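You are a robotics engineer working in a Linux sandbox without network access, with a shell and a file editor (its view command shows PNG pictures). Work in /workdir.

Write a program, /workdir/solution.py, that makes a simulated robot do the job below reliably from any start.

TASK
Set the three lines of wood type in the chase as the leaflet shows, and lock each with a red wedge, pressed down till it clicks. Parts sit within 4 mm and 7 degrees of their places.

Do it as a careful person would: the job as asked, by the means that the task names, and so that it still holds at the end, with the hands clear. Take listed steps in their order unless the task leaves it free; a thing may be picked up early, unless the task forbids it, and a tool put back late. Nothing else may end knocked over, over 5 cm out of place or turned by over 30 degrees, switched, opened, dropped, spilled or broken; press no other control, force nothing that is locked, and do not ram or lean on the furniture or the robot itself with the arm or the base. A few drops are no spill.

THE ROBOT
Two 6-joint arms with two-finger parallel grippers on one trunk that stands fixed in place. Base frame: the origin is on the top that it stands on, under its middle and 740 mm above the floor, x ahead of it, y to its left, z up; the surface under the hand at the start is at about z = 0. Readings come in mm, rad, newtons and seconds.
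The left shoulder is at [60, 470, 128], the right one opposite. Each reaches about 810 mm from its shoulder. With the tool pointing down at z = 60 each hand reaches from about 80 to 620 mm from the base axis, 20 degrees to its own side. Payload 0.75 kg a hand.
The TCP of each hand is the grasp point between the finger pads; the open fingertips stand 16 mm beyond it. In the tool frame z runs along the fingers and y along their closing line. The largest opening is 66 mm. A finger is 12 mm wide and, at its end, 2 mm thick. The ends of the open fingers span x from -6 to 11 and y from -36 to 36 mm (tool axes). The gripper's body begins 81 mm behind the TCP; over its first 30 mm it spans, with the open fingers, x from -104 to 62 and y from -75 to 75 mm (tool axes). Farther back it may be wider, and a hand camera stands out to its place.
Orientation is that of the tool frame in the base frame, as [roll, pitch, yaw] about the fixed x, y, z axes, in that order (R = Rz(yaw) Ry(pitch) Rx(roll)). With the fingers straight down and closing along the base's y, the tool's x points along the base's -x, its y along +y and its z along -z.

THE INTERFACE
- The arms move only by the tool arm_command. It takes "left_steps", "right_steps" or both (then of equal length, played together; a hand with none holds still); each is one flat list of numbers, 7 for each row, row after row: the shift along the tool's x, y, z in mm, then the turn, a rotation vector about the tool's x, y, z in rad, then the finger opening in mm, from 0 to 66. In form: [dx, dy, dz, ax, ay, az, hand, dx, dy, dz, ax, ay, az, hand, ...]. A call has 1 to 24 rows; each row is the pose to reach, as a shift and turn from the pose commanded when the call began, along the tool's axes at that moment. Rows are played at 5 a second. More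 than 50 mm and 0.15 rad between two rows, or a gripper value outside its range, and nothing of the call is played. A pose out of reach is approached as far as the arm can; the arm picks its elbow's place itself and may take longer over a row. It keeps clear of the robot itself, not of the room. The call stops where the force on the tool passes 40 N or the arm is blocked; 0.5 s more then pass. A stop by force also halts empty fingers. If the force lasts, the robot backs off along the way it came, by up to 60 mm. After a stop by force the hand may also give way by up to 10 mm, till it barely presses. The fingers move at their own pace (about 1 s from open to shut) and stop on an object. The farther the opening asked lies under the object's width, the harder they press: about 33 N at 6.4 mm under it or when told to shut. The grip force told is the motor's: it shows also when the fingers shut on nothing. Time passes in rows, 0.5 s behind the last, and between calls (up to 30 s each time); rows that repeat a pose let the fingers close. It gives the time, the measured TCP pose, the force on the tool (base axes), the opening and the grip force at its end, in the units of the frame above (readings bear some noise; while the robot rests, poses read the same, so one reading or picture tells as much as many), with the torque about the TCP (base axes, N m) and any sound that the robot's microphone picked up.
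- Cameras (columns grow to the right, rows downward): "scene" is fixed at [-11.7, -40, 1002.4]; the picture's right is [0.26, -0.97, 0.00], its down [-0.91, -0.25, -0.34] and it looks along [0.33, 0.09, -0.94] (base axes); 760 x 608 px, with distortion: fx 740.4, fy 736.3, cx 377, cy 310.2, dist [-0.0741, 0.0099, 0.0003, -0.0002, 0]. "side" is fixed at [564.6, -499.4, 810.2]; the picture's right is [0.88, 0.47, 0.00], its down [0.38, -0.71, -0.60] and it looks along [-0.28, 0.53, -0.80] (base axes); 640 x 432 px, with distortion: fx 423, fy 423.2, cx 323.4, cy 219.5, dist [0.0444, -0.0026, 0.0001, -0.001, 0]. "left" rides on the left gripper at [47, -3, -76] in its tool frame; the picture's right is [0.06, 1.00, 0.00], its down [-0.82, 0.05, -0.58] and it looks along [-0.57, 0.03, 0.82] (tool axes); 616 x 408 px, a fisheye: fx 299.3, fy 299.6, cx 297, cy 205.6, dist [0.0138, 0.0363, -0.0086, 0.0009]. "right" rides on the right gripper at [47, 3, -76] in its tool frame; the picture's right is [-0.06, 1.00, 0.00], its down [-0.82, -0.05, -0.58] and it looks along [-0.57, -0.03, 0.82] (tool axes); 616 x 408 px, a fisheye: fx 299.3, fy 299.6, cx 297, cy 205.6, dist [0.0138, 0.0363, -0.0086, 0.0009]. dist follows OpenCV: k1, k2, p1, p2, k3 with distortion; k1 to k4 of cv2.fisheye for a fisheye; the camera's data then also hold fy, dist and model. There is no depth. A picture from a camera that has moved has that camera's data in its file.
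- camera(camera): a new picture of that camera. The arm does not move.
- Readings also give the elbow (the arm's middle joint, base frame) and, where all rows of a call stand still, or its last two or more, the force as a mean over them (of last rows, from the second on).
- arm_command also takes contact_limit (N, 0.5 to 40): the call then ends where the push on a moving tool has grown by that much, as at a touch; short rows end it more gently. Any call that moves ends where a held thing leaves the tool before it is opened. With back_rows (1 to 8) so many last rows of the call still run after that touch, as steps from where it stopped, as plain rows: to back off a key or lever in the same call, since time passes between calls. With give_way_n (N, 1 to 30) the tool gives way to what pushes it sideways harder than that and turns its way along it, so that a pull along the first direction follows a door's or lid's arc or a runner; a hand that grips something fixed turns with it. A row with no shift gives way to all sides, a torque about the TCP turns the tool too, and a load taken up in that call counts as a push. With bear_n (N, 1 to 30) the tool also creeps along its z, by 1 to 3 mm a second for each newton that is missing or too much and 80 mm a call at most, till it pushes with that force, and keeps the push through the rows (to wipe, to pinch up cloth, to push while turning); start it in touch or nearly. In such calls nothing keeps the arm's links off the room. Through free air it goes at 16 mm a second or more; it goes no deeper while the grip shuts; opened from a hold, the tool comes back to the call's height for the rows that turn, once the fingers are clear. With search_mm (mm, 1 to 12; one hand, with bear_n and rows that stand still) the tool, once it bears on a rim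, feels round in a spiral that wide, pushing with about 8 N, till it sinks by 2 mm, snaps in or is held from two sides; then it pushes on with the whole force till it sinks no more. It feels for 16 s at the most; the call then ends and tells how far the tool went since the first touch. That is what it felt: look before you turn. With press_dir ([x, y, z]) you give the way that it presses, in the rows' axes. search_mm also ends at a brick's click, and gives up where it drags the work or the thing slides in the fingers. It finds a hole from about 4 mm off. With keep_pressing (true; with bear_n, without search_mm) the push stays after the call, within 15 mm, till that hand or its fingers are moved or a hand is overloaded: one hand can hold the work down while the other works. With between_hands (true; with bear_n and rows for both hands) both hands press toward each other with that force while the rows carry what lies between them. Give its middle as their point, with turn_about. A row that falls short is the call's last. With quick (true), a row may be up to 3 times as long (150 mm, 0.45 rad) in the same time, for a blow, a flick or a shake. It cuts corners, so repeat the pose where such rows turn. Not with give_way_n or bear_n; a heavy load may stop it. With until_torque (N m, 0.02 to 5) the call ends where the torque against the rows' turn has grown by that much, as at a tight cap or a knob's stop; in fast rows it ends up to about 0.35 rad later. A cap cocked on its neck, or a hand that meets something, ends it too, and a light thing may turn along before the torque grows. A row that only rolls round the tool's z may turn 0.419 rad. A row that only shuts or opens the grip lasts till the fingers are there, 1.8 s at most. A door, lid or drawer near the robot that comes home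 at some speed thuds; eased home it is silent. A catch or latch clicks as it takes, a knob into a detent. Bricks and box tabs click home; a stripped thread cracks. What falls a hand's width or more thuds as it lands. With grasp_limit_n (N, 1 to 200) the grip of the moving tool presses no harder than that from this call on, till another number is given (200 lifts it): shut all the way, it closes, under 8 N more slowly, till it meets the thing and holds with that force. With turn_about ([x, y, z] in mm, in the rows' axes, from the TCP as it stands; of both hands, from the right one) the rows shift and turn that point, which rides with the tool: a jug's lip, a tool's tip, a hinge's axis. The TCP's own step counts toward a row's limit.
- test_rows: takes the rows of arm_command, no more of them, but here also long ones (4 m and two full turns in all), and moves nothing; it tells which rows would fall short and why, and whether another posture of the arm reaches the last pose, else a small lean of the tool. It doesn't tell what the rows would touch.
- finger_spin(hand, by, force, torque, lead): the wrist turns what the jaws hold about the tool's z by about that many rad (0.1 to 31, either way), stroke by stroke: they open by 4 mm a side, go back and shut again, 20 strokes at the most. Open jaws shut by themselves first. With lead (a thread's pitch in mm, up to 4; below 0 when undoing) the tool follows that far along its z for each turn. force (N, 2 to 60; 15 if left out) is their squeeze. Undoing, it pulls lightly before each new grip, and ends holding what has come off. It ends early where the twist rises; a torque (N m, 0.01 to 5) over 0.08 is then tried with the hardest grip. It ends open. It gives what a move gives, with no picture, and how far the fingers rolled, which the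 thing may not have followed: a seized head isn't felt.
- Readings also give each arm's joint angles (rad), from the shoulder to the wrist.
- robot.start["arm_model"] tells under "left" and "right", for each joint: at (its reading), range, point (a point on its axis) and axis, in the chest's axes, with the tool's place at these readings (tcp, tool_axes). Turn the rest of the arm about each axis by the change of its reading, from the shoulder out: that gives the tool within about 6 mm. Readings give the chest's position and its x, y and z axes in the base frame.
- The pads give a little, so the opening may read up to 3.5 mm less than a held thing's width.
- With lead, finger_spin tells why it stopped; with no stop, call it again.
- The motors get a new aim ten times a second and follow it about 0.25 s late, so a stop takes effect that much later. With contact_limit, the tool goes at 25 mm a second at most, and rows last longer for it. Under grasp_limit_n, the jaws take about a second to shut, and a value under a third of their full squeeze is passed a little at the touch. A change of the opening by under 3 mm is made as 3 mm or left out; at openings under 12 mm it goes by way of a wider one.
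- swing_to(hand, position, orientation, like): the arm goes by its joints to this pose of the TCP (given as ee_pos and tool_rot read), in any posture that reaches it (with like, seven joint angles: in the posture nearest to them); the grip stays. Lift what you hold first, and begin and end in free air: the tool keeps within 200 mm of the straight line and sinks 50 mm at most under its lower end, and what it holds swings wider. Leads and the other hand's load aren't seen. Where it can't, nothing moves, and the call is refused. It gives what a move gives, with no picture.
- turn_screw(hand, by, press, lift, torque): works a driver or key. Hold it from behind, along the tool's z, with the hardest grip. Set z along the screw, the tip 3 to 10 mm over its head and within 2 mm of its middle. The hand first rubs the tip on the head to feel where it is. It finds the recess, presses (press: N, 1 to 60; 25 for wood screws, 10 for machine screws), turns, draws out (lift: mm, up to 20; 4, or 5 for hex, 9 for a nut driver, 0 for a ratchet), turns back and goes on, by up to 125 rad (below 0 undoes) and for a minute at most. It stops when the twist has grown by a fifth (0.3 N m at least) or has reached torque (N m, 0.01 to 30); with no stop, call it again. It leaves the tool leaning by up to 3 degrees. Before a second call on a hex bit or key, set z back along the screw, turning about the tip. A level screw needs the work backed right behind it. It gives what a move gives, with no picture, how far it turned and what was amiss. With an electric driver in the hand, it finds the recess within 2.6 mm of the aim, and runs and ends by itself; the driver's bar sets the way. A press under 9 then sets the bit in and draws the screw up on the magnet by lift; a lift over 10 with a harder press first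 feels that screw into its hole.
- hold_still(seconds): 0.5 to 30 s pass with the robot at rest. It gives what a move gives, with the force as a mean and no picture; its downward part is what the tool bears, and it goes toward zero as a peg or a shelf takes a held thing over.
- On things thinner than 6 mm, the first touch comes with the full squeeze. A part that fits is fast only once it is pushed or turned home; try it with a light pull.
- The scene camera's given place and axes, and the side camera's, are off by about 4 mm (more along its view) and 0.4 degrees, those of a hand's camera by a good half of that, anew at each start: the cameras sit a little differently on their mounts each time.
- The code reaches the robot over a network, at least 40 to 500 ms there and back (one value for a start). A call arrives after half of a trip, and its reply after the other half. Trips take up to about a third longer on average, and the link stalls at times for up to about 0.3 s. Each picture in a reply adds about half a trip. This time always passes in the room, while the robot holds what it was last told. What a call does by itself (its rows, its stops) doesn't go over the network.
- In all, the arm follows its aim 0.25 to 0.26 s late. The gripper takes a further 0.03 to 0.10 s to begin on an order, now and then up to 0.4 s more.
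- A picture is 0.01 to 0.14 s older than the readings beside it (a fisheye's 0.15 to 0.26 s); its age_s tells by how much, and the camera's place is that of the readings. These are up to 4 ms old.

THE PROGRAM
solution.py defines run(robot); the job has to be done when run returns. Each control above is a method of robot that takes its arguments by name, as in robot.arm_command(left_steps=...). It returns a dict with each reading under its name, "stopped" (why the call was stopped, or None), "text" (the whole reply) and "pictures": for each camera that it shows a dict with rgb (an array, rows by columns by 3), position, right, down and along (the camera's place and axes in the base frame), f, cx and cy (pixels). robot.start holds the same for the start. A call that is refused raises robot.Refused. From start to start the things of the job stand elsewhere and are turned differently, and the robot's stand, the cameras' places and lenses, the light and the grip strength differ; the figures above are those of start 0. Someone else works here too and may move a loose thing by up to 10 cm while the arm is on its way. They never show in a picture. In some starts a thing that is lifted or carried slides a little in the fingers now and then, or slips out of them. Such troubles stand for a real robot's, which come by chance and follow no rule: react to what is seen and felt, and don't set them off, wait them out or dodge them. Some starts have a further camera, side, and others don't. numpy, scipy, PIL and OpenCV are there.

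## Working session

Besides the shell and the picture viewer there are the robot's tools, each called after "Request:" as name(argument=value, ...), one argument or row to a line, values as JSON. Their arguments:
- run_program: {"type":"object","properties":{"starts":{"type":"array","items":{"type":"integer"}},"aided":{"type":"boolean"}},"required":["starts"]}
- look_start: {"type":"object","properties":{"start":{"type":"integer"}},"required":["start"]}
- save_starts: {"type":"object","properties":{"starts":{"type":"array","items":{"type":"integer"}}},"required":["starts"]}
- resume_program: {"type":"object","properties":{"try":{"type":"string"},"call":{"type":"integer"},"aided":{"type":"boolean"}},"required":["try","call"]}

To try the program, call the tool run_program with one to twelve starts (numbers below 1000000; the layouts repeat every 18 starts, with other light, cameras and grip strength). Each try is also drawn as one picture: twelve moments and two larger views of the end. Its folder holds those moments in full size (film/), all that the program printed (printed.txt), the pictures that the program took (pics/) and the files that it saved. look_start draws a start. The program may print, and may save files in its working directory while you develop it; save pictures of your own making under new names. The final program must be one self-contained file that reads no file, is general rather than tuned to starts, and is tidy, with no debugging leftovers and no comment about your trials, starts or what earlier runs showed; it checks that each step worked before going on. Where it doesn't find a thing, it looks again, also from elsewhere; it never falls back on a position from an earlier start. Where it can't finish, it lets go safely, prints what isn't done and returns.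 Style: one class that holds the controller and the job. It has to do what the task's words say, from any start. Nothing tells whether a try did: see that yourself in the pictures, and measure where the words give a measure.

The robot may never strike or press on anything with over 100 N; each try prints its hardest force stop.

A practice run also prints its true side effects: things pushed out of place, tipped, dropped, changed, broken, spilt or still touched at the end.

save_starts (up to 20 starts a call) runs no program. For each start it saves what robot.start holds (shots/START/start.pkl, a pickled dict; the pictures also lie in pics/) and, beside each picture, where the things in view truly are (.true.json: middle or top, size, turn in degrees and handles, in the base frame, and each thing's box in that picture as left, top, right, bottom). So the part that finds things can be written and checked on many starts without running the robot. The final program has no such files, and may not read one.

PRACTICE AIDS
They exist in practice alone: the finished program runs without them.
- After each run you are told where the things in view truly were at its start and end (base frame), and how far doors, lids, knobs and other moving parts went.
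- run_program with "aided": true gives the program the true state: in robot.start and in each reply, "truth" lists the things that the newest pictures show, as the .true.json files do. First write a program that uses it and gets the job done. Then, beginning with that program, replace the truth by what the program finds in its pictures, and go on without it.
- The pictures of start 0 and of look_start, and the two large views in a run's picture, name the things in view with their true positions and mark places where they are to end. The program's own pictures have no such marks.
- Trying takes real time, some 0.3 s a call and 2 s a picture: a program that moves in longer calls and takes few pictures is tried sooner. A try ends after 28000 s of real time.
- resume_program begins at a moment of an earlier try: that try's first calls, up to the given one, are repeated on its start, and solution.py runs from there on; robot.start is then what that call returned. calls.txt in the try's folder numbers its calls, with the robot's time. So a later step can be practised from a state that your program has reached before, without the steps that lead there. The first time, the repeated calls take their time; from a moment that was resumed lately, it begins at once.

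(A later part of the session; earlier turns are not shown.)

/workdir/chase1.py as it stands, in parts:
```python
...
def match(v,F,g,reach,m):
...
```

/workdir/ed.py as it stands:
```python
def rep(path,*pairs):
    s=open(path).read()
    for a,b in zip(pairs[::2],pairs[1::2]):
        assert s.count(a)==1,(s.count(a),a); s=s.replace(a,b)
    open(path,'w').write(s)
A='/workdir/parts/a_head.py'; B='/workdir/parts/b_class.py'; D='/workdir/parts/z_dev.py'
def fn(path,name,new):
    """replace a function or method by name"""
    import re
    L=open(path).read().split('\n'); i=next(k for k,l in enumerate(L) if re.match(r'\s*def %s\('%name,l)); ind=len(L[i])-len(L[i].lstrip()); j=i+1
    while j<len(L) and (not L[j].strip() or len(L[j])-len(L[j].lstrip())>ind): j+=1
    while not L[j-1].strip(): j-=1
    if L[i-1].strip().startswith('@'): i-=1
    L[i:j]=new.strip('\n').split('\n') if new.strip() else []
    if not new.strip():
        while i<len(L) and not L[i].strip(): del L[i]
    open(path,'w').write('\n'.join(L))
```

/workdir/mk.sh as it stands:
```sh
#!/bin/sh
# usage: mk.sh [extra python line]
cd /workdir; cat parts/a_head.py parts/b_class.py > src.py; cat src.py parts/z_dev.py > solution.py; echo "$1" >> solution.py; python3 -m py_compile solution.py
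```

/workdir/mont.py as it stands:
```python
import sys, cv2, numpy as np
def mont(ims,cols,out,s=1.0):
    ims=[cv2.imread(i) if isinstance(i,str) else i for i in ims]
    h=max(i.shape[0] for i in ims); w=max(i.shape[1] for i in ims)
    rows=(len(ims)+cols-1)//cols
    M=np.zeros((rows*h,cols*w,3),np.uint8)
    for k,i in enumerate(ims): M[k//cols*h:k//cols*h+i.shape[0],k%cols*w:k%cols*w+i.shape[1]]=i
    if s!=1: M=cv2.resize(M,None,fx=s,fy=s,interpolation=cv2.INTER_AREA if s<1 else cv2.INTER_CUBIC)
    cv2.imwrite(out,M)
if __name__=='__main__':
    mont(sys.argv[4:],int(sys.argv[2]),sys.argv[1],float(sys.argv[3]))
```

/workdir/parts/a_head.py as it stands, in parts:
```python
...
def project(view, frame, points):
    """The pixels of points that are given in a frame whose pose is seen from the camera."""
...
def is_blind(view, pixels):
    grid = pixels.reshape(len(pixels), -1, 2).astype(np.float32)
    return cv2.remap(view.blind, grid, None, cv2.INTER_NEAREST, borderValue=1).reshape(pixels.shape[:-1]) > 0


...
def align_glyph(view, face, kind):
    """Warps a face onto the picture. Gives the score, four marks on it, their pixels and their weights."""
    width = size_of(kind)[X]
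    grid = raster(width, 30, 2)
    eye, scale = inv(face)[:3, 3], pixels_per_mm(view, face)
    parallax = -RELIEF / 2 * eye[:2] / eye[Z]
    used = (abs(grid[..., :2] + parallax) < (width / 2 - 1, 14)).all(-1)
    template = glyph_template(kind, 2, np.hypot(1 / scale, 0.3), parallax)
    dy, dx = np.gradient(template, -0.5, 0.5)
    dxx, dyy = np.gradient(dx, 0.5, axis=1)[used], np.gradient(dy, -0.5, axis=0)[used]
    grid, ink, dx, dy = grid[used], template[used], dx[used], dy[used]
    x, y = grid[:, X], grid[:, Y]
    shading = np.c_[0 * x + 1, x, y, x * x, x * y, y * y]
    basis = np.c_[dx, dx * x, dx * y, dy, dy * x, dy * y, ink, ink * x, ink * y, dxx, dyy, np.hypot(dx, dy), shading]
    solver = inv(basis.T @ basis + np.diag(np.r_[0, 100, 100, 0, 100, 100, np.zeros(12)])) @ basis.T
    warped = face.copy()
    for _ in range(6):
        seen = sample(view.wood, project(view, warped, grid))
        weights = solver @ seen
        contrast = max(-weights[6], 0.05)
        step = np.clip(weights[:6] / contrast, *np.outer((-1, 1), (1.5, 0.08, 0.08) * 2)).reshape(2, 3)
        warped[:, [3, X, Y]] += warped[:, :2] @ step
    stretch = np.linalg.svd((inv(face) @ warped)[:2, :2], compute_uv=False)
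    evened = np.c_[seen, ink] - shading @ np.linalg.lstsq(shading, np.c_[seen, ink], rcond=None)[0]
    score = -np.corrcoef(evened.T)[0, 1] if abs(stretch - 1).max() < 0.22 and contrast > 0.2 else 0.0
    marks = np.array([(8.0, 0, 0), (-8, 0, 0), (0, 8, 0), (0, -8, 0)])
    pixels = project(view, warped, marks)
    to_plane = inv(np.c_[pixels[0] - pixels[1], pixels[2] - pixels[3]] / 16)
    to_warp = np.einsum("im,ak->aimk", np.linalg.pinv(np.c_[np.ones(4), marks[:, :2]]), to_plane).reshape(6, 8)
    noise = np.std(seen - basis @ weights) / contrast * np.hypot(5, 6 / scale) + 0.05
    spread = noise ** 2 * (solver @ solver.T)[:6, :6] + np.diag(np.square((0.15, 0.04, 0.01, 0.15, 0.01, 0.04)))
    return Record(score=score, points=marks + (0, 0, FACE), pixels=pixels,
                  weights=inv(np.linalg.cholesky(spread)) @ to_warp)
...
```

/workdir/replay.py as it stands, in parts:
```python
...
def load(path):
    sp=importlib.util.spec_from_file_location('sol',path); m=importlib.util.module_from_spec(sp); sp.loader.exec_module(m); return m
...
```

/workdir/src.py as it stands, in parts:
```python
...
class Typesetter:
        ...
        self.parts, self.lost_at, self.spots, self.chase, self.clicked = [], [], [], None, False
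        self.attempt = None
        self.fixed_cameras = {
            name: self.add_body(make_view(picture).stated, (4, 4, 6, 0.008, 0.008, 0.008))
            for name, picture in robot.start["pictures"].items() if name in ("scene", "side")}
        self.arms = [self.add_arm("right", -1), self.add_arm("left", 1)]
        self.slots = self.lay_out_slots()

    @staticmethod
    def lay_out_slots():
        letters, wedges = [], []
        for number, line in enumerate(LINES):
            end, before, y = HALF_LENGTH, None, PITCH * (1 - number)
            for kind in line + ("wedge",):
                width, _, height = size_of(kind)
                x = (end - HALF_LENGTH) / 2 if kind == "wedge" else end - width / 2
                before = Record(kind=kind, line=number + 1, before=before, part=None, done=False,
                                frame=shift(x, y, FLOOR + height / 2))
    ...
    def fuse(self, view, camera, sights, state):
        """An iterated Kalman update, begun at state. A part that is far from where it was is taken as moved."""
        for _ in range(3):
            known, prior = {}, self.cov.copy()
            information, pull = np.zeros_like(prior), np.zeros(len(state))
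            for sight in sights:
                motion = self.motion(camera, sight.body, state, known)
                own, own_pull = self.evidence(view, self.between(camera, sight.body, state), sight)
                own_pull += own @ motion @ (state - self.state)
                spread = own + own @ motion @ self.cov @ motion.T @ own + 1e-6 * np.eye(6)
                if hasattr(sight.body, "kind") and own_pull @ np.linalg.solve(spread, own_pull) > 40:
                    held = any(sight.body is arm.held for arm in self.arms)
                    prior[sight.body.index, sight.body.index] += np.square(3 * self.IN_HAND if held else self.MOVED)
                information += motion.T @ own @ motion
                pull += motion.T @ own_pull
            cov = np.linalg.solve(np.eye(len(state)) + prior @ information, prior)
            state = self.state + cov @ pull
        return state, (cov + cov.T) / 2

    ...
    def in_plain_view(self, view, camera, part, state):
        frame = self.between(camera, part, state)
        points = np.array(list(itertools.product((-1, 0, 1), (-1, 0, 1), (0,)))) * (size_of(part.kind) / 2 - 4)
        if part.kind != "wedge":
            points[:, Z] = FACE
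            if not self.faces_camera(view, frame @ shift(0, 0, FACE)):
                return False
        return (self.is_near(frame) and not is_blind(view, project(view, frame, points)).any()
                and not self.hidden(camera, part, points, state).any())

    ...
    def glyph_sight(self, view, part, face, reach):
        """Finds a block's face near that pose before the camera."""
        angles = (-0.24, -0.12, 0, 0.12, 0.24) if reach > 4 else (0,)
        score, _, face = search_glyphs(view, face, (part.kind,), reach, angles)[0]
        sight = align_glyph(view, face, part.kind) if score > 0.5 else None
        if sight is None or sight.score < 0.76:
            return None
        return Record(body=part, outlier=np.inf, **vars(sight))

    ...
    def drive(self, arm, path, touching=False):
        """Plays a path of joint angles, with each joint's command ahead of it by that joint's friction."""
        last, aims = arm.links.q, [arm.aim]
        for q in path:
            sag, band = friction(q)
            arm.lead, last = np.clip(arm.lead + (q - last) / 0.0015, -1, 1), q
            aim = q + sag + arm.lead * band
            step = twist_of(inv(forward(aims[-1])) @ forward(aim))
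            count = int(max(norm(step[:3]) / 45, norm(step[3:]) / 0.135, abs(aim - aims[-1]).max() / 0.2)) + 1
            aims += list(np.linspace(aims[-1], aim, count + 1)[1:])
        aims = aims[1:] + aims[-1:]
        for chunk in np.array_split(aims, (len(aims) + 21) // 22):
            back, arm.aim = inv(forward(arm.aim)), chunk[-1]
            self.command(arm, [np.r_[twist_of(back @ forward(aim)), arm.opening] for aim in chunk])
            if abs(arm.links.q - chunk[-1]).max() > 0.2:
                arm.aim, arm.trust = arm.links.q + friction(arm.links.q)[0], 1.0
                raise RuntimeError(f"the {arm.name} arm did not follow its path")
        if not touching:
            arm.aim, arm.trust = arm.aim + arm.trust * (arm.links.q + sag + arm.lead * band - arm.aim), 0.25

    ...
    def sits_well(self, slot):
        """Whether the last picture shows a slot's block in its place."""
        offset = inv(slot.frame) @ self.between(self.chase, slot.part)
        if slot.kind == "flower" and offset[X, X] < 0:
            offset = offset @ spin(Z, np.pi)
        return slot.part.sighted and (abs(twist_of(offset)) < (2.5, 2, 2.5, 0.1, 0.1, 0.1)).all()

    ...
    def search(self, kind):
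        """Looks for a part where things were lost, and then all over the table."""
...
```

```bash
cd /workdir && grep -h placed runs/014_start120/dev.txt | cut -c1-100; python3 - <<'E'
import cv2
from mont import mont
ims=[]
for run,i in (('120',331),('120',338),('120',402),('120',409),('118',281),('118',289)):
    im=cv2.imread(f'tmp/ov/014_start{run}_{i}.jpg')[0:560,330:890].copy(); cv2.putText(im,f'{run}:{i}',(5,20),0,.7,(0,255,255),2); ims.append(im)
mont(ims,3,'tmp/a.png')
E
```

```text
[86 196s]   placed T [ 0.1 -0.2  0.1 -0.1 -0.1  0.6] True chase [352.1  43.1] 84.9
[101 220s]   placed E [-0.3  0.6 -0.   0.1  0.2  0.1] True chase [351.9  43.3] 84.8
[117 249s]   placed A [-1.   0.2 -0.6 -0.1 -0.1  0.2] True chase [351.8  43.6] 84.6
[134 282s]   placed R [-0.8  0.8 -0.   0.5 -0.5  0.3] True chase [351.8  43. ] 84.5
[151 313s]   placed leaf [ 0.7 -0.2  0.5 -0.4  0.1  0.3] True chase [351.7  42.9] 84.7
[173 362s]   placed flower [-0.5 -0.7  0.6  0.   0.5 -0.2] True chase [352.2  43.4] 84.9
[191 396s]   placed G [-1.3  0.4  0.4 -0.1  0.4  1.1] True chase [352.1  43. ] 84.8
[208 431s]   placed L [-0.8 -0.3 -0.2 -0.1  0.2  0.2] True chase [352.1  42.8] 84.9
[226 465s]   placed U [-1.3 -0.1  0.3 -0.3  0.2 -0.1] True chase [352.5  42.6] 84.7
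[244 499s]   placed E [-0.6 -0.2 -0.3 -0.3 -0.1  0.2] True chase [352.6  42.9] 84.9
[278 570s]   placed C [0.1 0.4 0.4 0.1 0.3 0.2] True chase [352.2  42.9] 84.9
[300 621s]   placed R [-1.  -0.1 -0.2 -0.   0.4 -0.1] True chase [352.4  42.9] 84.9
[318 654s]   placed E [-0.7 -0.5 -0.1  0.1  0.4  0.1] True chase [352.4  42.7] 84.8
[338 701s]   placed A [-2.6 -0.6  0.   0.1  0.2 -0.9] True chase [352.2  42.4] 85.0
[374 774s]   placed A [-0.3  0.4 -0.5  0.1  0.2  0.2] True chase [352.1  43. ] 85.0
[394 814s]   placed T [-0.5 -0.6 -0.1 -0.   0.2  0.7] True chase [352.3  42.6] 84.9
[409 840s]   placed E [-2.6 -0.1 -0.6 -0.2  0.1  0.1] True chase [352.4  42.3] 84.9
[426 870s]   placed E [-0.8 -0.5  0.1  0.3  0.   0.1] True chase [352.3  42.3] 84.9
[477 992s]   placed wedge [-0.1  1.1  0.  -0.1  0.  -0. ] False chase [352.2  42.3] 84.9
[515 1067s]   placed wedge [-1.3  0.3  0.   0.1  0.2  0.2] False chase [352.1  42.5] 84.7
[552 1144s]   placed wedge [-0.5 -0.4  0.9 -0.7  0.8 -0.1] True chase [352.1  42.6] 84.9
```

View /workdir/tmp/a.png

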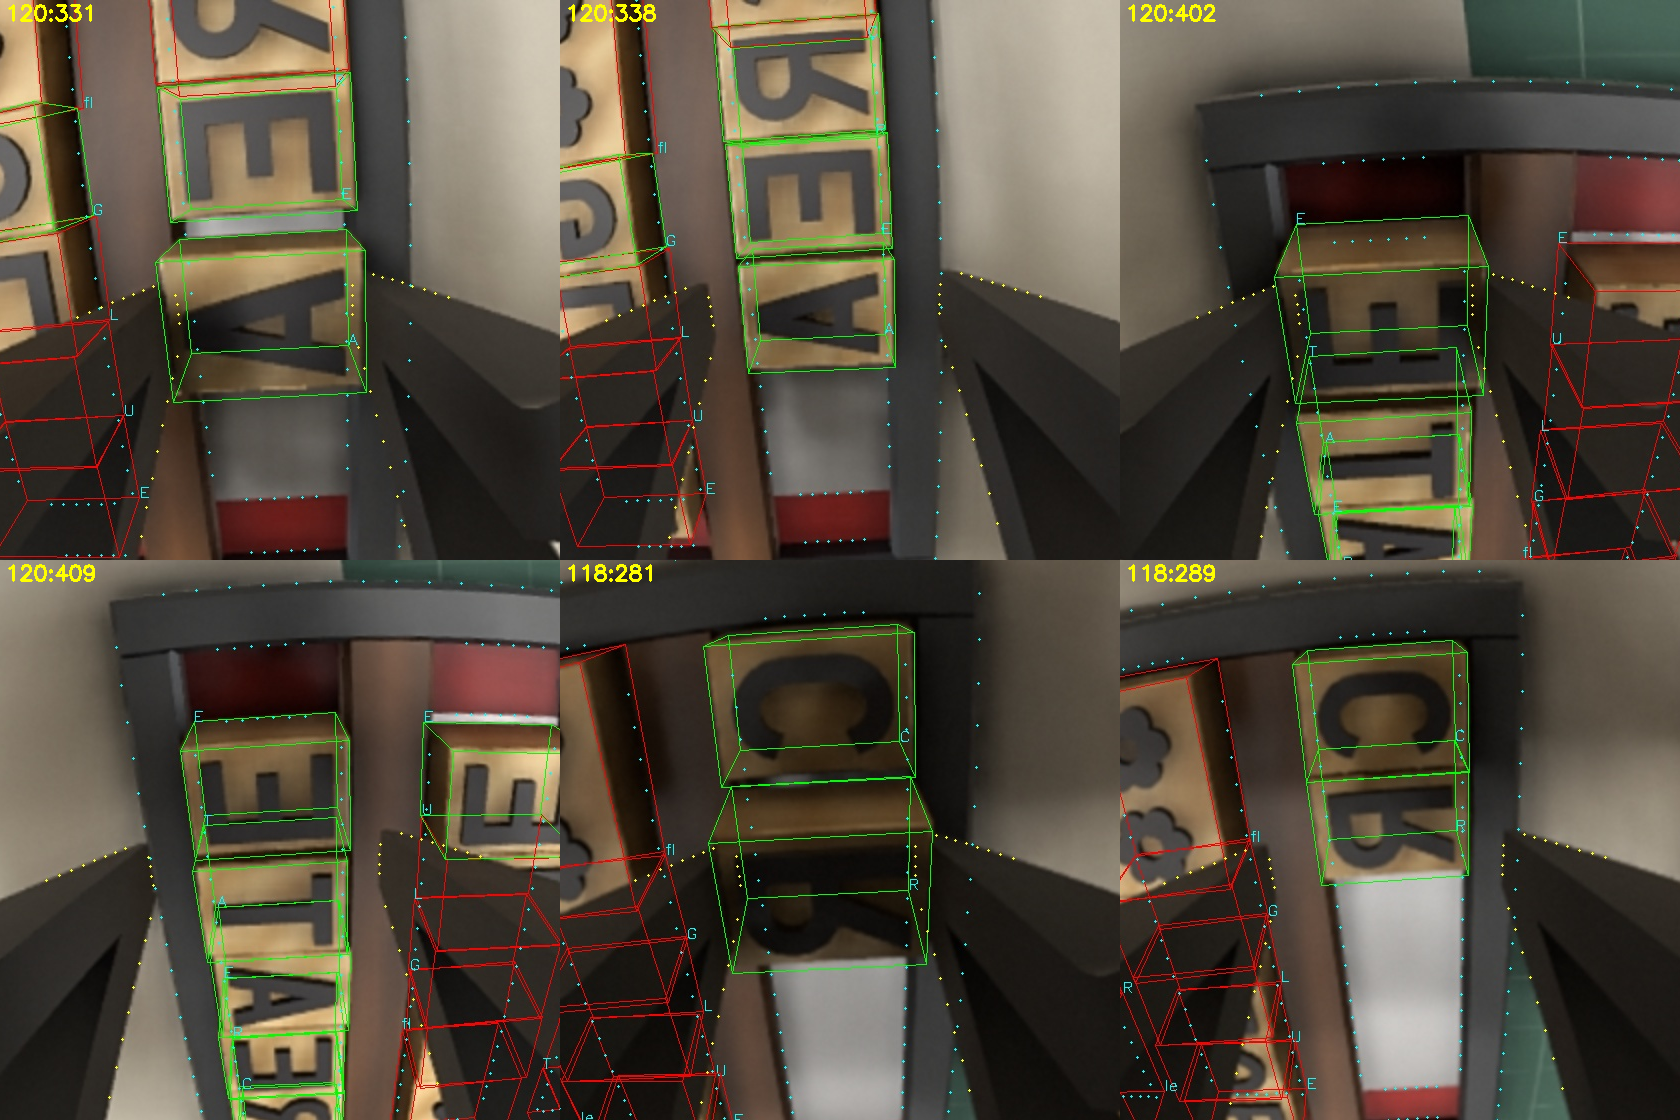

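```bash
cd /workdir && python3 - <<'E'
import re,glob,pickle,numpy as np
np.set_printoptions(precision=1,suppress=True,linewidth=200)
rows=[]
for d in sorted(glob.glob('runs/014*')):
    L=pickle.load(open(d+'/log.pkl','rb')); T=open(d+'/dev.txt').read().split('\n')
    for i,l in enumerate(T):
        m=re.search(r'placed (\w+) \[(.*?)\].*\] (\S+)$',l)
        if m and m.group(1)!='wedge':
            n=int(re.match(r'\[(\d+)',[t for t in T[:i] if 'move T' in t][-1]).group(1)); arm=list(L[n][1])[0][:-6]
            P=np.array([L[k][2][arm+'_ee_pos'] for k in (n,n+1,n+2)]); yaw=np.radians(float(m.group(3))); R=np.array([[np.cos(yaw),np.sin(yaw),0],[-np.sin(yaw),np.cos(yaw),0],[0,0,1]])
            rows.append(np.r_[float(m.group(2).split()[0]),R@(P[1]-P[0]),R@(P[2]-P[1])])
rows=np.array(rows); print(rows[np.argsort(rows[:,0])][:12]); print(rows.mean(0),rows.std(0),np.corrcoef(rows[:,0],rows[:,1])[0,1])
E
```

```text
[[-2.6 -0.2  0.   0.3  0.5 -0.5 -0.1]
 [-2.6 -0.2 -0.   1.4  1.4 -1.   0. ]
 [-2.6 -0.1 -0.1 -0.2  0.3 -0.1 -0.1]
 [-2.4 -0.   0.1  0.   0.9 -0.5  0.2]
 [-2.   0.1  0.   0.2  0.2  0.   0.1]
 [-1.6 -0.1 -0.2  0.1 -0.1 -0.4  0.2]
 [-1.6  0.4 -0.1  0.   0.1  0.2 -0.2]
 [-1.4  0.1  0.   0.4  1.1 -1.6  2.6]
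 [-1.3  0.2 -0.1  0.3  0.   0.4  0.9]
 [-1.3  0.   0.   0.2  0.  -0.1 -0.1]
 [-1.3  0.   0.   0.1  0.5 -0.7 -0.1]
 [-1.3  0.3  0.1  1.2  1.8 -1.1 -0.2]]
[-0.6 -0.   0.   0.1  0.4 -0.1  0.1] [0.7 0.2 0.2 0.3 0.6 0.6 0.5] -0.04783977756885283
```

```bash
cd /workdir && python3 - <<'E'
from ed import *
rep(B,'''            arm.lead, last = np.clip(arm.lead + (q - last) / 0.0015, -1, 1), q
''','''            lead = np.clip(arm.lead + (q - last) / 0.0015, -1, 1)
            if len(aims) > 1 and abs(lead - arm.lead)[1:3].max() > 0.8:
                aims += aims[-1:] * 2       # time for the shoulder or the elbow to get to where it turns back
            arm.lead, last = lead, q
''','''        return (self.is_near(frame) and not is_blind(view, project(view, frame, points)).any()
''','''        return (self.is_near(frame) and is_blind(view, project(view, frame, points)).sum() <= 1 + self.is_held(part)
''','''    @staticmethod
    def is_near(frame):''','''    def is_held(self, part):
        return any(part is arm.held for arm in self.arms)

    @staticmethod
    def is_near(frame):''','''                    held = any(sight.body is arm.held for arm in self.arms)
                    prior[sight.body.index, sight.body.index] += np.square(3 * self.IN_HAND if held else self.MOVED)
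''','''                    jump = 3 * self.IN_HAND if self.is_held(sight.body) else self.MOVED
                    prior[sight.body.index, sight.body.index] += jump ** 2
''','< (2.5, 2, 2.5, 0.1, 0.1, 0.1)','< (3.5, 2.5, 2.5, 0.1, 0.1, 0.1)')
rep(A,'''    used = (abs(grid[..., :2] + parallax) < (width / 2 - 1, 14)).all(-1)
''','''    used = (abs(grid[..., :2] + parallax) < (width / 2 - 1, 14)).all(-1)
    open_view = used & ~is_blind(view, project(view, face, grid))
    used = open_view if open_view.sum() > 0.7 * used.sum() else used
''','''    evened = np.c_[seen, ink] - shading @ np.linalg.lstsq(shading, np.c_[seen, ink], rcond=None)[0]
''','''    evened = np.c_[seen, ink] - shading[:, :3] @ np.linalg.lstsq(shading[:, :3], np.c_[seen, ink], rcond=None)[0]
''')
E
./mk.sh; sed -i 's/^W=.*; rows/W=((1,3),); rows/' gl2.py; python3 gl2.py; python3 gl.py | grep -v chase | grep -v "False.*align 0.9"
```

```text
near letters 573
  (1, 3) search [0.82 0.88 0.96] align [0.9  0.92 0.95 0.97] margin [0.08 0.14 0.19] off [0.01 0.05] [0.11 0.11]
near orn 65
  (1, 3) search [0.82 0.84 0.94] align [0.89 0.9  0.93 0.96] margin  off [-0.    0.03] [0.06 0.06]
far 199
  (1, 3) search [0.62 0.85 0.95] align [0.   0.86 0.93 0.96] margin [0.12 0.13 0.21] off [-0.02  0.1 ] [0.21 0.19]
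014_start114 173 [0.   0.95 0.98]
115 139 leaf loose False cos 0.92 blind 0 search 0.35 align 0.00
014_start115 125 [0.   0.96 0.98]
014_start116 135 [0.   0.96 0.98]
118 198 L loose True cos 0.97 blind 0 search 0.78 align 0.71
014_start118 155 [0.   0.96 0.98]
014_start119 132 [0.76 0.97 0.98]
120 144 leaf held False cos 0.86 blind 0 search 0.89 align 0.86
014_start120 171 [0.   0.96 0.98]
```

```bash
cd /workdir && sed -i 's/sight.score < 0.76/sight.score < 0.8/' parts/b_class.py && ./mk.sh && cp src.py tmp/src_v3.py && cat > tr.sh <<'E'
#!/bin/sh
# tr.sh PREFIX: troubles of the runs
for d in /workdir/runs/$1*; do echo "== ${d##*/}"; grep -E "XX|!!|search|follow" $d/dev.txt | grep -v "heard: snap'\]$" | cut -c1-${2:-150} | head -${3:-20}; done
E
chmod +x tr.sh
```

```text
(no output)
```

Request:
run_program(
  starts=[117,121,122,123,124,125,126,127,130,131],
)

```text
start 117: the program ran to its end; ended at 1221 s after 505 calls; force stops 0; side effects: none; picture: runs/015_start117/film.png
truly, at the start (base frame, mm): type chase middle [289.0, 42.0, 7.0], turned -178.0 degrees; letter t block middle [426.0, -193.0, 18.0], turned 47.0 degrees; letter e block middle [437.0, 379.0, 18.0], turned -90.0 degrees; letter a block middle [462.0, -299.0, 18.0], turned -57.0 degrees; letter r block middle [342.0, 397.0, 18.0], turned -148.0 degrees; leaf ornament middle [288.0, 380.0, 18.0], turned -5.0 degrees; flower ornament middle [304.0, -320.0, 18.0], turned -100.0 degrees; letter g block middle [431.0, 325.0, 18.0], turned -92.0 degrees; letter l block middle [281.0, 265.0, 18.0], turned -90.0 degrees; letter u block middle [433.0, -139.0, 18.0], turned -93.0 degrees; letter e block middle [278.0, -143.0, 18.0], turned -95.0 degrees; letter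 c block middle [296.0, -250.0, 18.0], turned -173.0 degrees; letter r block middle [378.0, -188.0, 18.0], turned 75.0 degrees; letter e block middle [338.0, 221.0, 18.0], turned 47.0 degrees; letter a block middle [431.0, 267.0, 18.0], turned -99.0 degrees; letter t block middle [310.0, 317.0, 18.0], turned 25.0 degrees
truly, at the end (base frame, mm): type chase middle [289.0, 43.0, 7.0], turned -178.0 degrees; letter t block middle [227.0, -10.0, 17.0], turned -178.0 degrees; letter e block middle [268.0, 92.0, 17.0], turned -178.0 degrees; letter a block middle [271.0, -7.0, 17.0], turned -178.0 degrees; letter r block middle [246.0, 91.0, 17.0], turned -178.0 degrees; leaf ornament middle [326.0, -5.0, 17.0], turned -178.0 degrees; flower ornament middle [236.0, 40.0, 17.0], turned 2.0 degrees; letter g block middle [269.0, 42.0, 17.0], turned -178.0 degrees; letter l block middle [291.0, 43.0, 17.0], turned -178.0 degrees; letter u block middle [313.0, 44.0, 17.0], turned -178.0 degrees; letter e block middle [334.0, 93.0, 17.0], turned -178.0 degrees; letter c block middle [224.0, 90.0, 17.0], turned -178.0 degrees; letter r block middle [293.0, -7.0, 17.0], turned -178.0 degrees; letter e block middle [335.0, 44.0, 17.0], turned -178.0 degrees; letter a block middle [290.0, 92.0, 17.0], turned -178.0 degrees; letter t block middle [312.0, 92.0, 17.0], turned -178.0 degrees
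[505 1221s] END done 19 cpu 94 troubles 1

start 121: the program ran to its end; ended at 1148 s after 507 calls; force stops 0; side effects: none; picture: runs/015_start121/film.png
truly, at the start (base frame, mm): type chase middle [306.0, 34.0, 7.0], turned 54.0 degrees; letter t block middle [434.0, -198.0, 18.0], turned -97.0 degrees; letter e block middle [414.0, 398.0, 18.0], turned 85.0 degrees; letter a block middle [364.0, -193.0, 18.0], turned -98.0 degrees; letter r block middle [464.0, 188.0, 18.0], turned 87.0 degrees; leaf ornament middle [288.0, 380.0, 18.0], turned -5.0 degrees; flower ornament middle [347.0, -282.0, 18.0], turned -132.0 degrees; letter g block middle [431.0, 325.0, 18.0], turned -92.0 degrees; letter l block middle [324.0, 248.0, 18.0], turned 36.0 degrees; letter u block middle [318.0, -200.0, 18.0], turned -14.0 degrees; letter e block middle [432.0, -242.0, 18.0], turned 179.0 degrees; letter c block middle [434.0, -309.0, 18.0], turned -84.0 degrees; letter r block middle [283.0, -252.0, 18.0], turned -62.0 degrees; letter e block middle [285.0, 314.0, 18.0], turned 163.0 degrees; letter a block middle [378.0, 204.0, 18.0], turned -176.0 degrees; letter t block middle [386.0, 278.0, 18.0], turned 82.0 degrees
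truly, at the end (base frame, mm): type chase middle [306.0, 34.0, 7.0], turned 54.0 degrees; letter t block middle [332.0, -15.0, 17.0], turned 54.0 degrees; letter e block middle [279.0, -3.0, 17.0], turned 54.0 degrees; letter a block middle [344.0, 4.0, 17.0], turned 54.0 degrees; letter r block middle [265.0, 62.0, 17.0], turned 54.0 degrees; leaf ornament middle [245.0, 35.0, 17.0], turned 54.0 degrees; flower ornament middle [337.0, 77.0, 17.0], turned -126.0 degrees; letter g block middle [318.0, 51.0, 17.0], turned 54.0 degrees; letter l block middle [305.0, 32.0, 17.0], turned 54.0 degrees; letter u block middle [292.0, 14.0, 17.0], turned 54.0 degrees; letter e block middle [358.0, 21.0, 17.0], turned 54.0 degrees; letter c block middle [384.0, 57.0, 17.0], turned 54.0 degrees; letter r block middle [371.0, 39.0, 17.0], turned 54.0 degrees; letter e block middle [291.0, 98.0, 17.0], turned 54.0 degrees; letter a block middle [278.0, 80.0, 17.0], turned 54.0 degrees; letter t block middle [304.0, 115.0, 17.0], turned 54.0 degrees
[507 1148s] END done 19 cpu 93 troubles 0

start 122: the program ran to its end; ended at 4066 s after 1697 calls; force stops 0; side effects: none; picture: runs/015_start122/film.png
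truly, at the start (base frame, mm): type chase middle [338.0, -63.0, 7.0], turned 70.0 degrees; letter t block middle [299.0, -352.0, 18.0], turned 124.0 degrees; letter e block middle [457.0, 286.0, 18.0], turned 78.0 degrees; letter a block middle [395.0, -293.0, 18.0], turned 157.0 degrees; letter r block middle [364.0, 281.0, 18.0], turned -82.0 degrees; leaf ornament middle [288.0, 279.0, 18.0], turned -5.0 degrees; flower ornament middle [359.0, -356.0, 18.0], turned 9.0 degrees; letter g block middle [329.0, 143.0, 18.0], turned 34.0 degrees; letter l block middle [440.0, 220.0, 18.0], turned 151.0 degrees; letter u block middle [433.0, -239.0, 18.0], turned -94.0 degrees; letter e block middle [456.0, -299.0, 18.0], turned 44.0 degrees; letter c block middle [258.0, -417.0, 18.0], turned -2.0 degrees; letter r block middle [258.0, -224.0, 18.0], turned 162.0 degrees; letter e block middle [277.0, 91.0, 18.0], turned 81.0 degrees; letter a block middle [423.0, 123.0, 18.0], turned 104.0 degrees; letter t block middle [334.0, 93.0, 18.0], turned 23.0 degrees
truly, at the end (base frame, mm): type chase middle [338.0, -63.0, 7.0], turned 70.0 degrees; letter t block middle [377.0, -102.0, 17.0], turned 70.0 degrees; letter e block middle [305.0, -6.0, 17.0], turned 70.0 degrees; letter a block middle [299.0, -27.0, 17.0], turned 70.0 degrees; letter r block middle [291.0, -48.0, 17.0], turned 70.0 degrees; leaf ornament middle [280.0, -79.0, 17.0], turned 70.0 degrees; flower ornament middle [356.0, -13.0, 17.0], turned 70.0 degrees; letter g block middle [345.0, -44.0, 17.0], turned 70.0 degrees; letter l block middle [337.0, -64.0, 17.0], turned 70.0 degrees; letter u block middle [331.0, -85.0, 17.0], turned 70.0 degrees; letter e block middle [323.0, -106.0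, 17.0], turned 70.0 degrees; letter c block middle [406.0, -19.0, 17.0], turned 70.0 degrees; letter r block middle [400.0, -40.0, 17.0], turned 70.0 degrees; letter e block middle [391.0, -60.0, 17.0], turned 70.0 degrees; letter a block middle [384.0, -81.0, 17.0], turned 70.0 degrees; letter t block middle [314.0, 14.0, 17.0], turned 70.0 degrees
Stopped: no wedge was found
Not done: the wedge of line 3.
[1697 4066s] END done 18 cpu 840 troubles 21

start 123: the program ran to its end; ended at 1022 s after 507 calls; force stops 0; side effects: none; picture: runs/015_start123/film.png
truly, at the start (base frame, mm): type chase middle [297.0, 42.0, 7.0], turned -162.0 degrees; letter t block middle [418.0, -181.0, 18.0], turned 68.0 degrees; letter e block middle [409.0, 333.0, 18.0], turned -31.0 degrees; letter a block middle [363.0, -194.0, 18.0], turned -98.0 degrees; letter r block middle [345.0, 395.0, 18.0], turned 2.0 degrees; leaf ornament middle [288.0, 379.0, 18.0], turned -5.0 degrees; flower ornament middle [359.0, -256.0, 18.0], turned 9.0 degrees; letter g block middle [303.0, 219.0, 18.0], turned -135.0 degrees; letter l block middle [281.0, 265.0, 18.0], turned -90.0 degrees; letter u block middle [452.0, -124.0, 18.0], turned -165.0 degrees; letter e block middle [454.0, -265.0, 18.0], turned -73.0 degrees; letter c block middle [408.0, -289.0, 18.0], turned 4.0 degrees; letter r block middle [258.0, -276.0, 18.0], turned 66.0 degrees; letter e block middle [350.0, 210.0, 18.0], turned -86.0 degrees; letter a block middle [454.0, 250.0, 18.0], turned 108.0 degrees; letter t block middle [332.0, 266.0, 18.0], turned 107.0 degrees
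truly, at the end (base frame, mm): type chase middle [297.0, 42.0, 7.0], turned -162.0 degrees; letter t block middle [251.0, -25.0, 17.0], turned -162.0 degrees; letter e block middle [263.0, 84.0, 17.0], turned -162.0 degrees; letter a block middle [293.0, -11.0, 17.0], turned -162.0 degrees; letter r block middle [242.0, 77.0, 17.0], turned -162.0 degrees; leaf ornament middle [346.0, 5.0, 17.0], turned -163.0 degrees; flower ornament middle [247.0, 26.0, 17.0], turned 18.0 degrees; letter g block middle [278.0, 37.0, 17.0], turned -162.0 degrees; letter l block middle [299.0, 43.0, 17.0], turned -162.0 degrees; letter u block middle [320.0, 50.0, 17.0], turned -162.0 degrees; letter e block middle [327.0, 103.0, 17.0], turned -163.0 degrees; letter c block middle [221.0, 69.0, 17.0], turned -162.0 degrees; letter r block middle [314.0, -4.0, 17.0], turned -162.0 degrees; letter e block middle [341.0, 57.0, 17.0], turned -162.0 degrees; letter a block middle [284.0, 90.0, 17.0], turned -162.0 degrees; letter t block middle [305.0, 96.0, 17.0], turned -163.0 degrees
[507 1022s] END done 19 cpu 88 troubles 0

start 124: the program ran to its end; ended at 1168 s after 551 calls; force stops 0; side effects: pressed on wallx- with the arm or base; picture: runs/015_start124/film.png
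truly, at the start (base frame, mm): type chase middle [263.0, 36.0, 7.0], turned -78.0 degrees; letter t block middle [359.0, -316.0, 18.0], turned 69.0 degrees; letter e block middle [374.0, 267.0, 18.0], turned -88.0 degrees; letter a block middle [292.0, -302.0, 18.0], turned 76.0 degrees; letter r block middle [499.0, 325.0, 12.0], turned 178.0 degrees; leaf ornament middle [288.0, 379.0, 18.0], turned -5.0 degrees; flower ornament middle [359.0, -256.0, 18.0], turned 9.0 degrees; letter g block middle [368.0, 360.0, 18.0], turned 88.0 degrees; letter l block middle [290.0, 285.0, 18.0], turned 95.0 degrees; letter u block middle [409.0, -126.0, 18.0], turned 133.0 degrees; letter e block middle [368.0, -204.0, 18.0], turned 146.0 degrees; letter c block middle [301.0, -230.0, 18.0], turned -6.0 degrees; letter r block middle [267.0, -168.0, 18.0], turned 12.0 degrees; letter e block middle [363.0, 211.0, 18.0], turned -99.0 degrees; letter a block middle [431.0, 267.0, 18.0], turned -99.0 degrees; letter t block middle [317.0, 206.0, 18.0], turned 91.0 degrees
truly, at the end (base frame, mm): type chase middle [263.0, 36.0, 7.0], turned -78.0 degrees; letter t block middle [324.0, -17.0, 17.0], turned -78.0 degrees; letter e block middle [374.0, 267.0, 18.0], turned -88.0 degrees; letter a block middle [292.0, -302.0, 18.0], turned 76.0 degrees; letter r block middle [499.0, 325.0, 12.0], turned 178.0 degrees; leaf ornament middle [305.0, 81.0, 17.0], turned -78.0 degrees; flower ornament middle [274.0, -16.0, 17.0], turned -78.0 degrees; letter g block middle [268.0, 17.0, 17.0], turned -78.0 degrees; letter l block middle [290.0, 285.0, 18.0], turned 95.0 degrees; letter u block middle [409.0, -126.0, 18.0], turned 133.0 degrees; letter e block middle [368.0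, -204.0, 18.0], turned 146.0 degrees; letter c block middle [301.0, -230.0, 18.0], turned -6.0 degrees; letter r block middle [310.0, 48.0, 17.0], turned -78.0 degrees; letter e block middle [363.0, 211.0, 18.0], turned -99.0 degrees; letter a block middle [316.0, 27.0, 17.0], turned -78.0 degrees; letter t block middle [317.0, 206.0, 18.0], turned 91.0 degrees
Stopped: the right arm was held up: stopped in row 10 (right hand): the arm was blocked (upper arm on something outside); the commanded pose is now the measured one
Not done: the L of line 2.
Not done: the U of line 2.
Not done: the E of line 2.
Not done: the C of line 3.
Not done: the R of line 3.
Not done: the E of line 3.
Not done: the A of line 3.
Not done: the T of line 3.
Not done: the E of line 3.
Not done: the wedge of line 1.
Not done: the wedge of line 2.
Not done: the wedge of line 3.
[551 1168s] END done 7 cpu 195 troubles 16

start 125: the program ran to its end; ended at 1122 s after 556 calls; force stops 0; side effects: none; picture: runs/015_start125/film.png
truly, at the start (base frame, mm): type chase middle [307.0, 43.0, 7.0], turned 171.0 degrees; letter t block middle [458.0, -201.0, 18.0], turned 152.0 degrees; letter e block middle [460.0, 398.0, 18.0], turned 22.0 degrees; letter a block middle [284.0, -215.0, 18.0], turned 50.0 degrees; letter r block middle [305.0, 215.0, 18.0], turned 111.0 degrees; leaf ornament middle [288.0, 379.0, 18.0], turned -5.0 degrees; flower ornament middle [357.0, -243.0, 18.0], turned 109.0 degrees; letter g block middle [343.0, 367.0, 18.0], turned -96.0 degrees; letter l block middle [281.0, 265.0, 18.0], turned -90.0 degrees; letter u block middle [433.0, -139.0, 18.0], turned -94.0 degrees; letter e block middle [447.0, -306.0, 18.0], turned -97.0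 degrees; letter c block middle [383.0, -320.0, 18.0], turned 162.0 degrees; letter r block middle [271.0, -166.0, 18.0], turned 171.0 degrees; letter e block middle [347.0, 265.0, 18.0], turned -111.0 degrees; letter a block middle [427.0, 277.0, 18.0], turned -69.0 degrees; letter t block middle [328.0, 431.0, 12.0], turned -90.0 degrees
truly, at the end (base frame, mm): type chase middle [307.0, 43.0, 7.0], turned 171.0 degrees; letter t block middle [236.0, 3.0, 17.0], turned 171.0 degrees; letter e block middle [353.0, 36.0, 17.0], turned 171.0 degrees; letter a block middle [280.0, -4.0, 17.0], turned 171.0 degrees; letter r block middle [273.0, 98.0, 17.0], turned 171.0 degrees; leaf ornament middle [335.0, -11.0, 17.0], turned 171.0 degrees; flower ornament middle [255.0, 51.0, 17.0], turned -9.0 degrees; letter g block middle [288.0, 46.0, 17.0], turned 171.0 degrees; letter l block middle [310.0, 43.0, 17.0], turned 171.0 degrees; letter u block middle [331.0, 39.0, 17.0], turned 171.0 degrees; letter e block middle [361.0, 85.0, 17.0], turned 171.0 degrees; letter c block middle [252.0, 101.0, 17.0], turned 171.0 degrees; letter r block middle [302.0, -7.0, 17.0], turned 171.0 degrees; letter e block middle [295.0, 95.0, 17.0], turned 171.0 degrees; letter a block middle [317.0, 92.0, 17.0], turned 171.0 degrees; letter t block middle [339.0, 88.0, 17.0], turned 171.0 degrees
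[556 1122s] END done 19 cpu 99 troubles 0

start 126: the program ran to its end; ended at 1384 s after 598 calls; force stops 0; side effects: none; picture: runs/015_start126/film.png
truly, at the start (base frame, mm): type chase middle [276.0, 36.0, 7.0], turned 164.0 degrees; letter t block middle [456.0, -178.0, 18.0], turned -80.0 degrees; letter e block middle [414.0, 253.0, 18.0], turned 174.0 degrees; letter a block middle [294.0, -324.0, 18.0], turned 56.0 degrees; letter r block middle [425.0, 329.0, 18.0], turned -155.0 degrees; leaf ornament middle [303.0, 314.0, 18.0], turned 89.0 degrees; flower ornament middle [317.0, -216.0, 18.0], turned -174.0 degrees; letter g block middle [361.0, 224.0, 18.0], turned 120.0 degrees; letter l block middle [510.0, 321.0, 12.0], turned 173.0 degrees; letter u block middle [277.0, -140.0, 18.0], turned 159.0 degrees; letter e block middle [415.0, -250.0, 18.0], turned -5.0 degrees; letter c block middle [434.0, -309.0, 18.0], turned -84.0 degrees; letter r block middle [388.0, -191.0, 18.0], turned -178.0 degrees; letter e block middle [299.0, 203.0, 18.0], turned 171.0 degrees; letter a block middle [456.0, 265.0, 18.0], turned 108.0 degrees; letter t block middle [356.0, 265.0, 18.0], turned -89.0 degrees
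truly, at the end (base frame, mm): type chase middle [276.0, 36.0, 7.0], turned 164.0 degrees; letter t block middle [201.0, 6.0, 17.0], turned 164.0 degrees; letter e block middle [222.0, 0.0, 17.0], turned 164.0 degrees; letter a block middle [291.0, 84.0, 17.0], turned 164.0 degrees; letter r block middle [249.0, 96.0, 17.0], turned 164.0 degrees; leaf ornament middle [297.0, -21.0, 17.0], turned 164.0 degrees; flower ornament middle [225.0, 51.0, 17.0], turned 164.0 degrees; letter g block middle [257.0, 42.0, 17.0], turned 164.0 degrees; letter l block middle [278.0, 36.0, 17.0], turned 164.0 degrees; letter u block middle [299.0, 29.0, 17.0], turned 164.0 degrees; letter e block middle [334.0, 71.0, 17.0], turned 164.0 degrees; letter c block middle [228.0, 102.0, 17.0], turned 164.0 degrees; letter r block middle [264.0, -12.0, 17.0], turned 164.0 degrees; letter e block middle [320.0, 24.0, 17.0], turned 164.0 degrees; letter a block middle [243.0, -5.0, 17.0], turned 164.0 degrees; letter t block middle [312.0, 78.0, 17.0], turned 164.0 degrees
[598 1383s] END done 19 cpu 122 troubles 1

start 127: the program ran to its end; ended at 1388 s after 562 calls; force stops 0; side effects: none; picture: runs/015_start127/film.png
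truly, at the start (base frame, mm): type chase middle [389.0, 11.0, 7.0], turned 2.0 degrees; letter t block middle [296.0, -136.0, 18.0], turned -18.0 degrees; letter e block middle [451.0, 382.0, 18.0], turned -25.0 degrees; letter a block middle [432.0, -181.0, 18.0], turned 175.0 degrees; letter r block middle [360.0, 386.0, 18.0], turned -81.0 degrees; leaf ornament middle [298.0, 378.0, 18.0], turned -92.0 degrees; flower ornament middle [380.0, -292.0, 18.0], turned -55.0 degrees; letter g block middle [431.0, 275.0, 18.0], turned -6.0 degrees; letter l block middle [278.0, 269.0, 18.0], turned -89.0 degrees; letter u block middle [433.0, -139.0, 18.0], turned -93.0 degrees; letter e block middle [435.0, -255.0, 18.0], turned -84.0 degrees; letter c block middle [439.0, -318.0, 18.0], turned -70.0 degrees; letter r block middle [285.0, -305.0, 18.0], turned 19.0 degrees; letter e block middle [236.0, 149.0, 12.0], turned -96.0 degrees; letter a block middle [267.0, 219.0, 18.0], turned 108.0 degrees; letter t block middle [389.0, 254.0, 18.0], turned -155.0 degrees
truly, at the end (base frame, mm): type chase middle [389.0, 10.0, 7.0], turned 2.0 degrees; letter t block middle [452.0, 62.0, 17.0], turned 2.0 degrees; letter e block middle [430.0, 61.0, 17.0], turned 2.0 degrees; letter a block middle [389.0, -39.0, 17.0], turned 2.0 degrees; letter r block middle [386.0, 59.0, 17.0], turned 2.0 degrees; leaf ornament middle [352.0, 58.0, 17.0], turned 2.0 degrees; flower ornament middle [442.0, 13.0, 17.0], turned 2.0 degrees; letter g block middle [409.0, 11.0, 17.0], turned 2.0 degrees; letter l block middle [387.0, 10.0, 17.0], turned 2.0 degrees; letter u block middle [365.0, 10.0, 17.0], turned 2.0 degrees; letter e block middle [343.0, 9.0, 17.0], turned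 2.0 degrees; letter c block middle [455.0, -37.0, 17.0], turned 2.0 degrees; letter r block middle [433.0, -37.0, 17.0], turned 2.0 degrees; letter e block middle [344.0, -41.0, 17.0], turned 1.0 degrees; letter a block middle [408.0, 60.0, 17.0], turned 2.0 degrees; letter t block middle [367.0, -40.0, 17.0], turned 2.0 degrees
[562 1388s] END done 19 cpu 119 troubles 1

start 130: the program ran to its end; ended at 1173 s after 548 calls; force stops 0; side effects: none; picture: runs/015_start130/film.png
truly, at the start (base frame, mm): type chase middle [375.0, 20.0, 7.0], turned -81.0 degrees; letter t block middle [253.0, -324.0, 18.0], turned 152.0 degrees; letter e block middle [349.0, 364.0, 18.0], turned -44.0 degrees; letter a block middle [426.0, -333.0, 18.0], turned 151.0 degrees; letter r block middle [399.0, 334.0, 18.0], turned -175.0 degrees; leaf ornament middle [288.0, 379.0, 18.0], turned -5.0 degrees; flower ornament middle [346.0, -257.0, 18.0], turned 6.0 degrees; letter g block middle [506.0, 288.0, 12.0], turned 7.0 degrees; letter l block middle [289.0, 214.0, 18.0], turned 127.0 degrees; letter u block middle [274.0, -262.0, 18.0], turned -136.0 degrees; letter e block middle [422.0, -260.0, 18.0], turned -87.0 degrees; letter c block middle [410.0, -157.0, 18.0], turned -48.0 degrees; letter r block middle [280.0, -136.0, 18.0], turned -89.0 degrees; letter e block middle [313.0, 265.0, 18.0], turned 165.0 degrees; letter a block middle [452.0, 261.0, 18.0], turned 130.0 degrees; letter t block middle [460.0, 357.0, 18.0], turned 1.0 degrees
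truly, at the end (base frame, mm): type chase middle [376.0, 20.0, 7.0], turned -81.0 degrees; letter t block middle [435.0, -36.0, 17.0], turned -81.0 degrees; letter e block middle [368.0, 65.0, 17.0], turned -81.0 degrees; letter a block middle [427.0, 8.0, 17.0], turned -81.0 degrees; letter r block middle [425.0, 30.0, 17.0], turned -81.0 degrees; leaf ornament middle [418.0, 62.0, 17.0], turned -81.0 degrees; flower ornament middle [385.0, -33.0, 17.0], turned 99.0 degrees; letter g block middle [379.0, 0.0, 17.0], turned -81.0 degrees; letter l block middle [375.0, 22.0, 17.0], turned -81.0 degrees; letter u block middle [371.0, 43.0, 17.0], turned -81.0 degrees; letter e block middle [431.0, -14.0, 17.0], turned -81.0 degrees; letter c block middle [338.0, -52.0, 17.0], turned -81.0 degrees; letter r block middle [334.0, -30.0, 17.0], turned -81.0 degrees; letter e block middle [320.0, 57.0, 17.0], turned -81.0 degrees; letter a block middle [327.0, 14.0, 17.0], turned -81.0 degrees; letter t block middle [324.0, 35.0, 17.0], turned -81.0 degrees
[548 1173s] END done 19 cpu 110 troubles 0

start 131: the program ran to its end; ended at 4024 s after 1497 calls; force stops 0; side effects: none; picture: runs/015_start131/film.png
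truly, at the start (base frame, mm): type chase middle [364.0, -56.0, 7.0], turned 176.0 degrees; letter t block middle [373.0, -283.0, 18.0], turned -75.0 degrees; letter e block middle [461.0, 251.0, 18.0], turned 70.0 degrees; letter a block middle [304.0, -342.0, 18.0], turned 148.0 degrees; letter r block middle [299.0, 221.0, 18.0], turned -42.0 degrees; leaf ornament middle [288.0, 279.0, 18.0], turned -5.0 degrees; flower ornament middle [289.0, -294.0, 18.0], turned -1.0 degrees; letter g block middle [384.0, 180.0, 18.0], turned -69.0 degrees; letter l block middle [328.0, 167.0, 18.0], turned -143.0 degrees; letter u block middle [433.0, -239.0, 18.0], turned -94.0 degrees; letter e block middle [300.0, -411.0, 18.0], turned 168.0 degrees; letter c block middle [432.0, -351.0, 18.0], turned -118.0 degrees; letter r block middle [303.0, -239.0, 18.0], turned 170.0 degrees; letter e block middle [261.0, 92.0, 18.0], turned 163.0 degrees; letter a block middle [431.0, 167.0, 18.0], turned -99.0 degrees; letter t block middle [303.0, 112.0, 18.0], turned -90.0 degrees
truly, at the end (base frame, mm): type chase middle [364.0, -56.0, 7.0], turned 176.0 degrees; letter t block middle [297.0, -101.0, 17.0], turned 176.0 degrees; letter e block middle [461.0, 251.0, 18.0], turned 70.0 degrees; letter a block middle [341.0, -104.0, 17.0], turned 176.0 degrees; letter r block middle [299.0, 221.0, 18.0], turned -42.0 degrees; leaf ornament middle [396.0, -107.0, 17.0], turned 176.0 degrees; flower ornament middle [312.0, -52.0, 17.0], turned 176.0 degrees; letter g block middle [358.0, -63.0, 22.0], turned 174.0 degrees; letter l block middle [328.0, 167.0, 18.0], turned -143.0 degrees; letter u block middle [433.0, -239.0, 18.0], turned -93.0 degrees; letter e block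 middle [300.0, -411.0, 18.0], turned 168.0 degrees; letter c block middle [432.0, -351.0, 18.0], turned -118.0 degrees; letter r block middle [363.0, -105.0, 17.0], turned 176.0 degrees; letter e block middle [261.0, 92.0, 18.0], turned 163.0 degrees; letter a block middle [431.0, 167.0, 18.0], turned -99.0 degrees; letter t block middle [303.0, 112.0, 18.0], turned -90.0 degrees
Stopped: no G was found
Not done: the G of line 2.
Not done: the L of line 2.
Not done: the U of line 2.
Not done: the E of line 2.
Not done: the C of line 3.
Not done: the R of line 3.
Not done: the E of line 3.
Not done: the A of line 3.
Not done: the T of line 3.
Not done: the E of line 3.
Not done: the wedge of line 1.
Not done: the wedge of line 2.
Not done: the wedge of line 3.
[1497 4024s] END done 6 cpu 889 troubles 18
```

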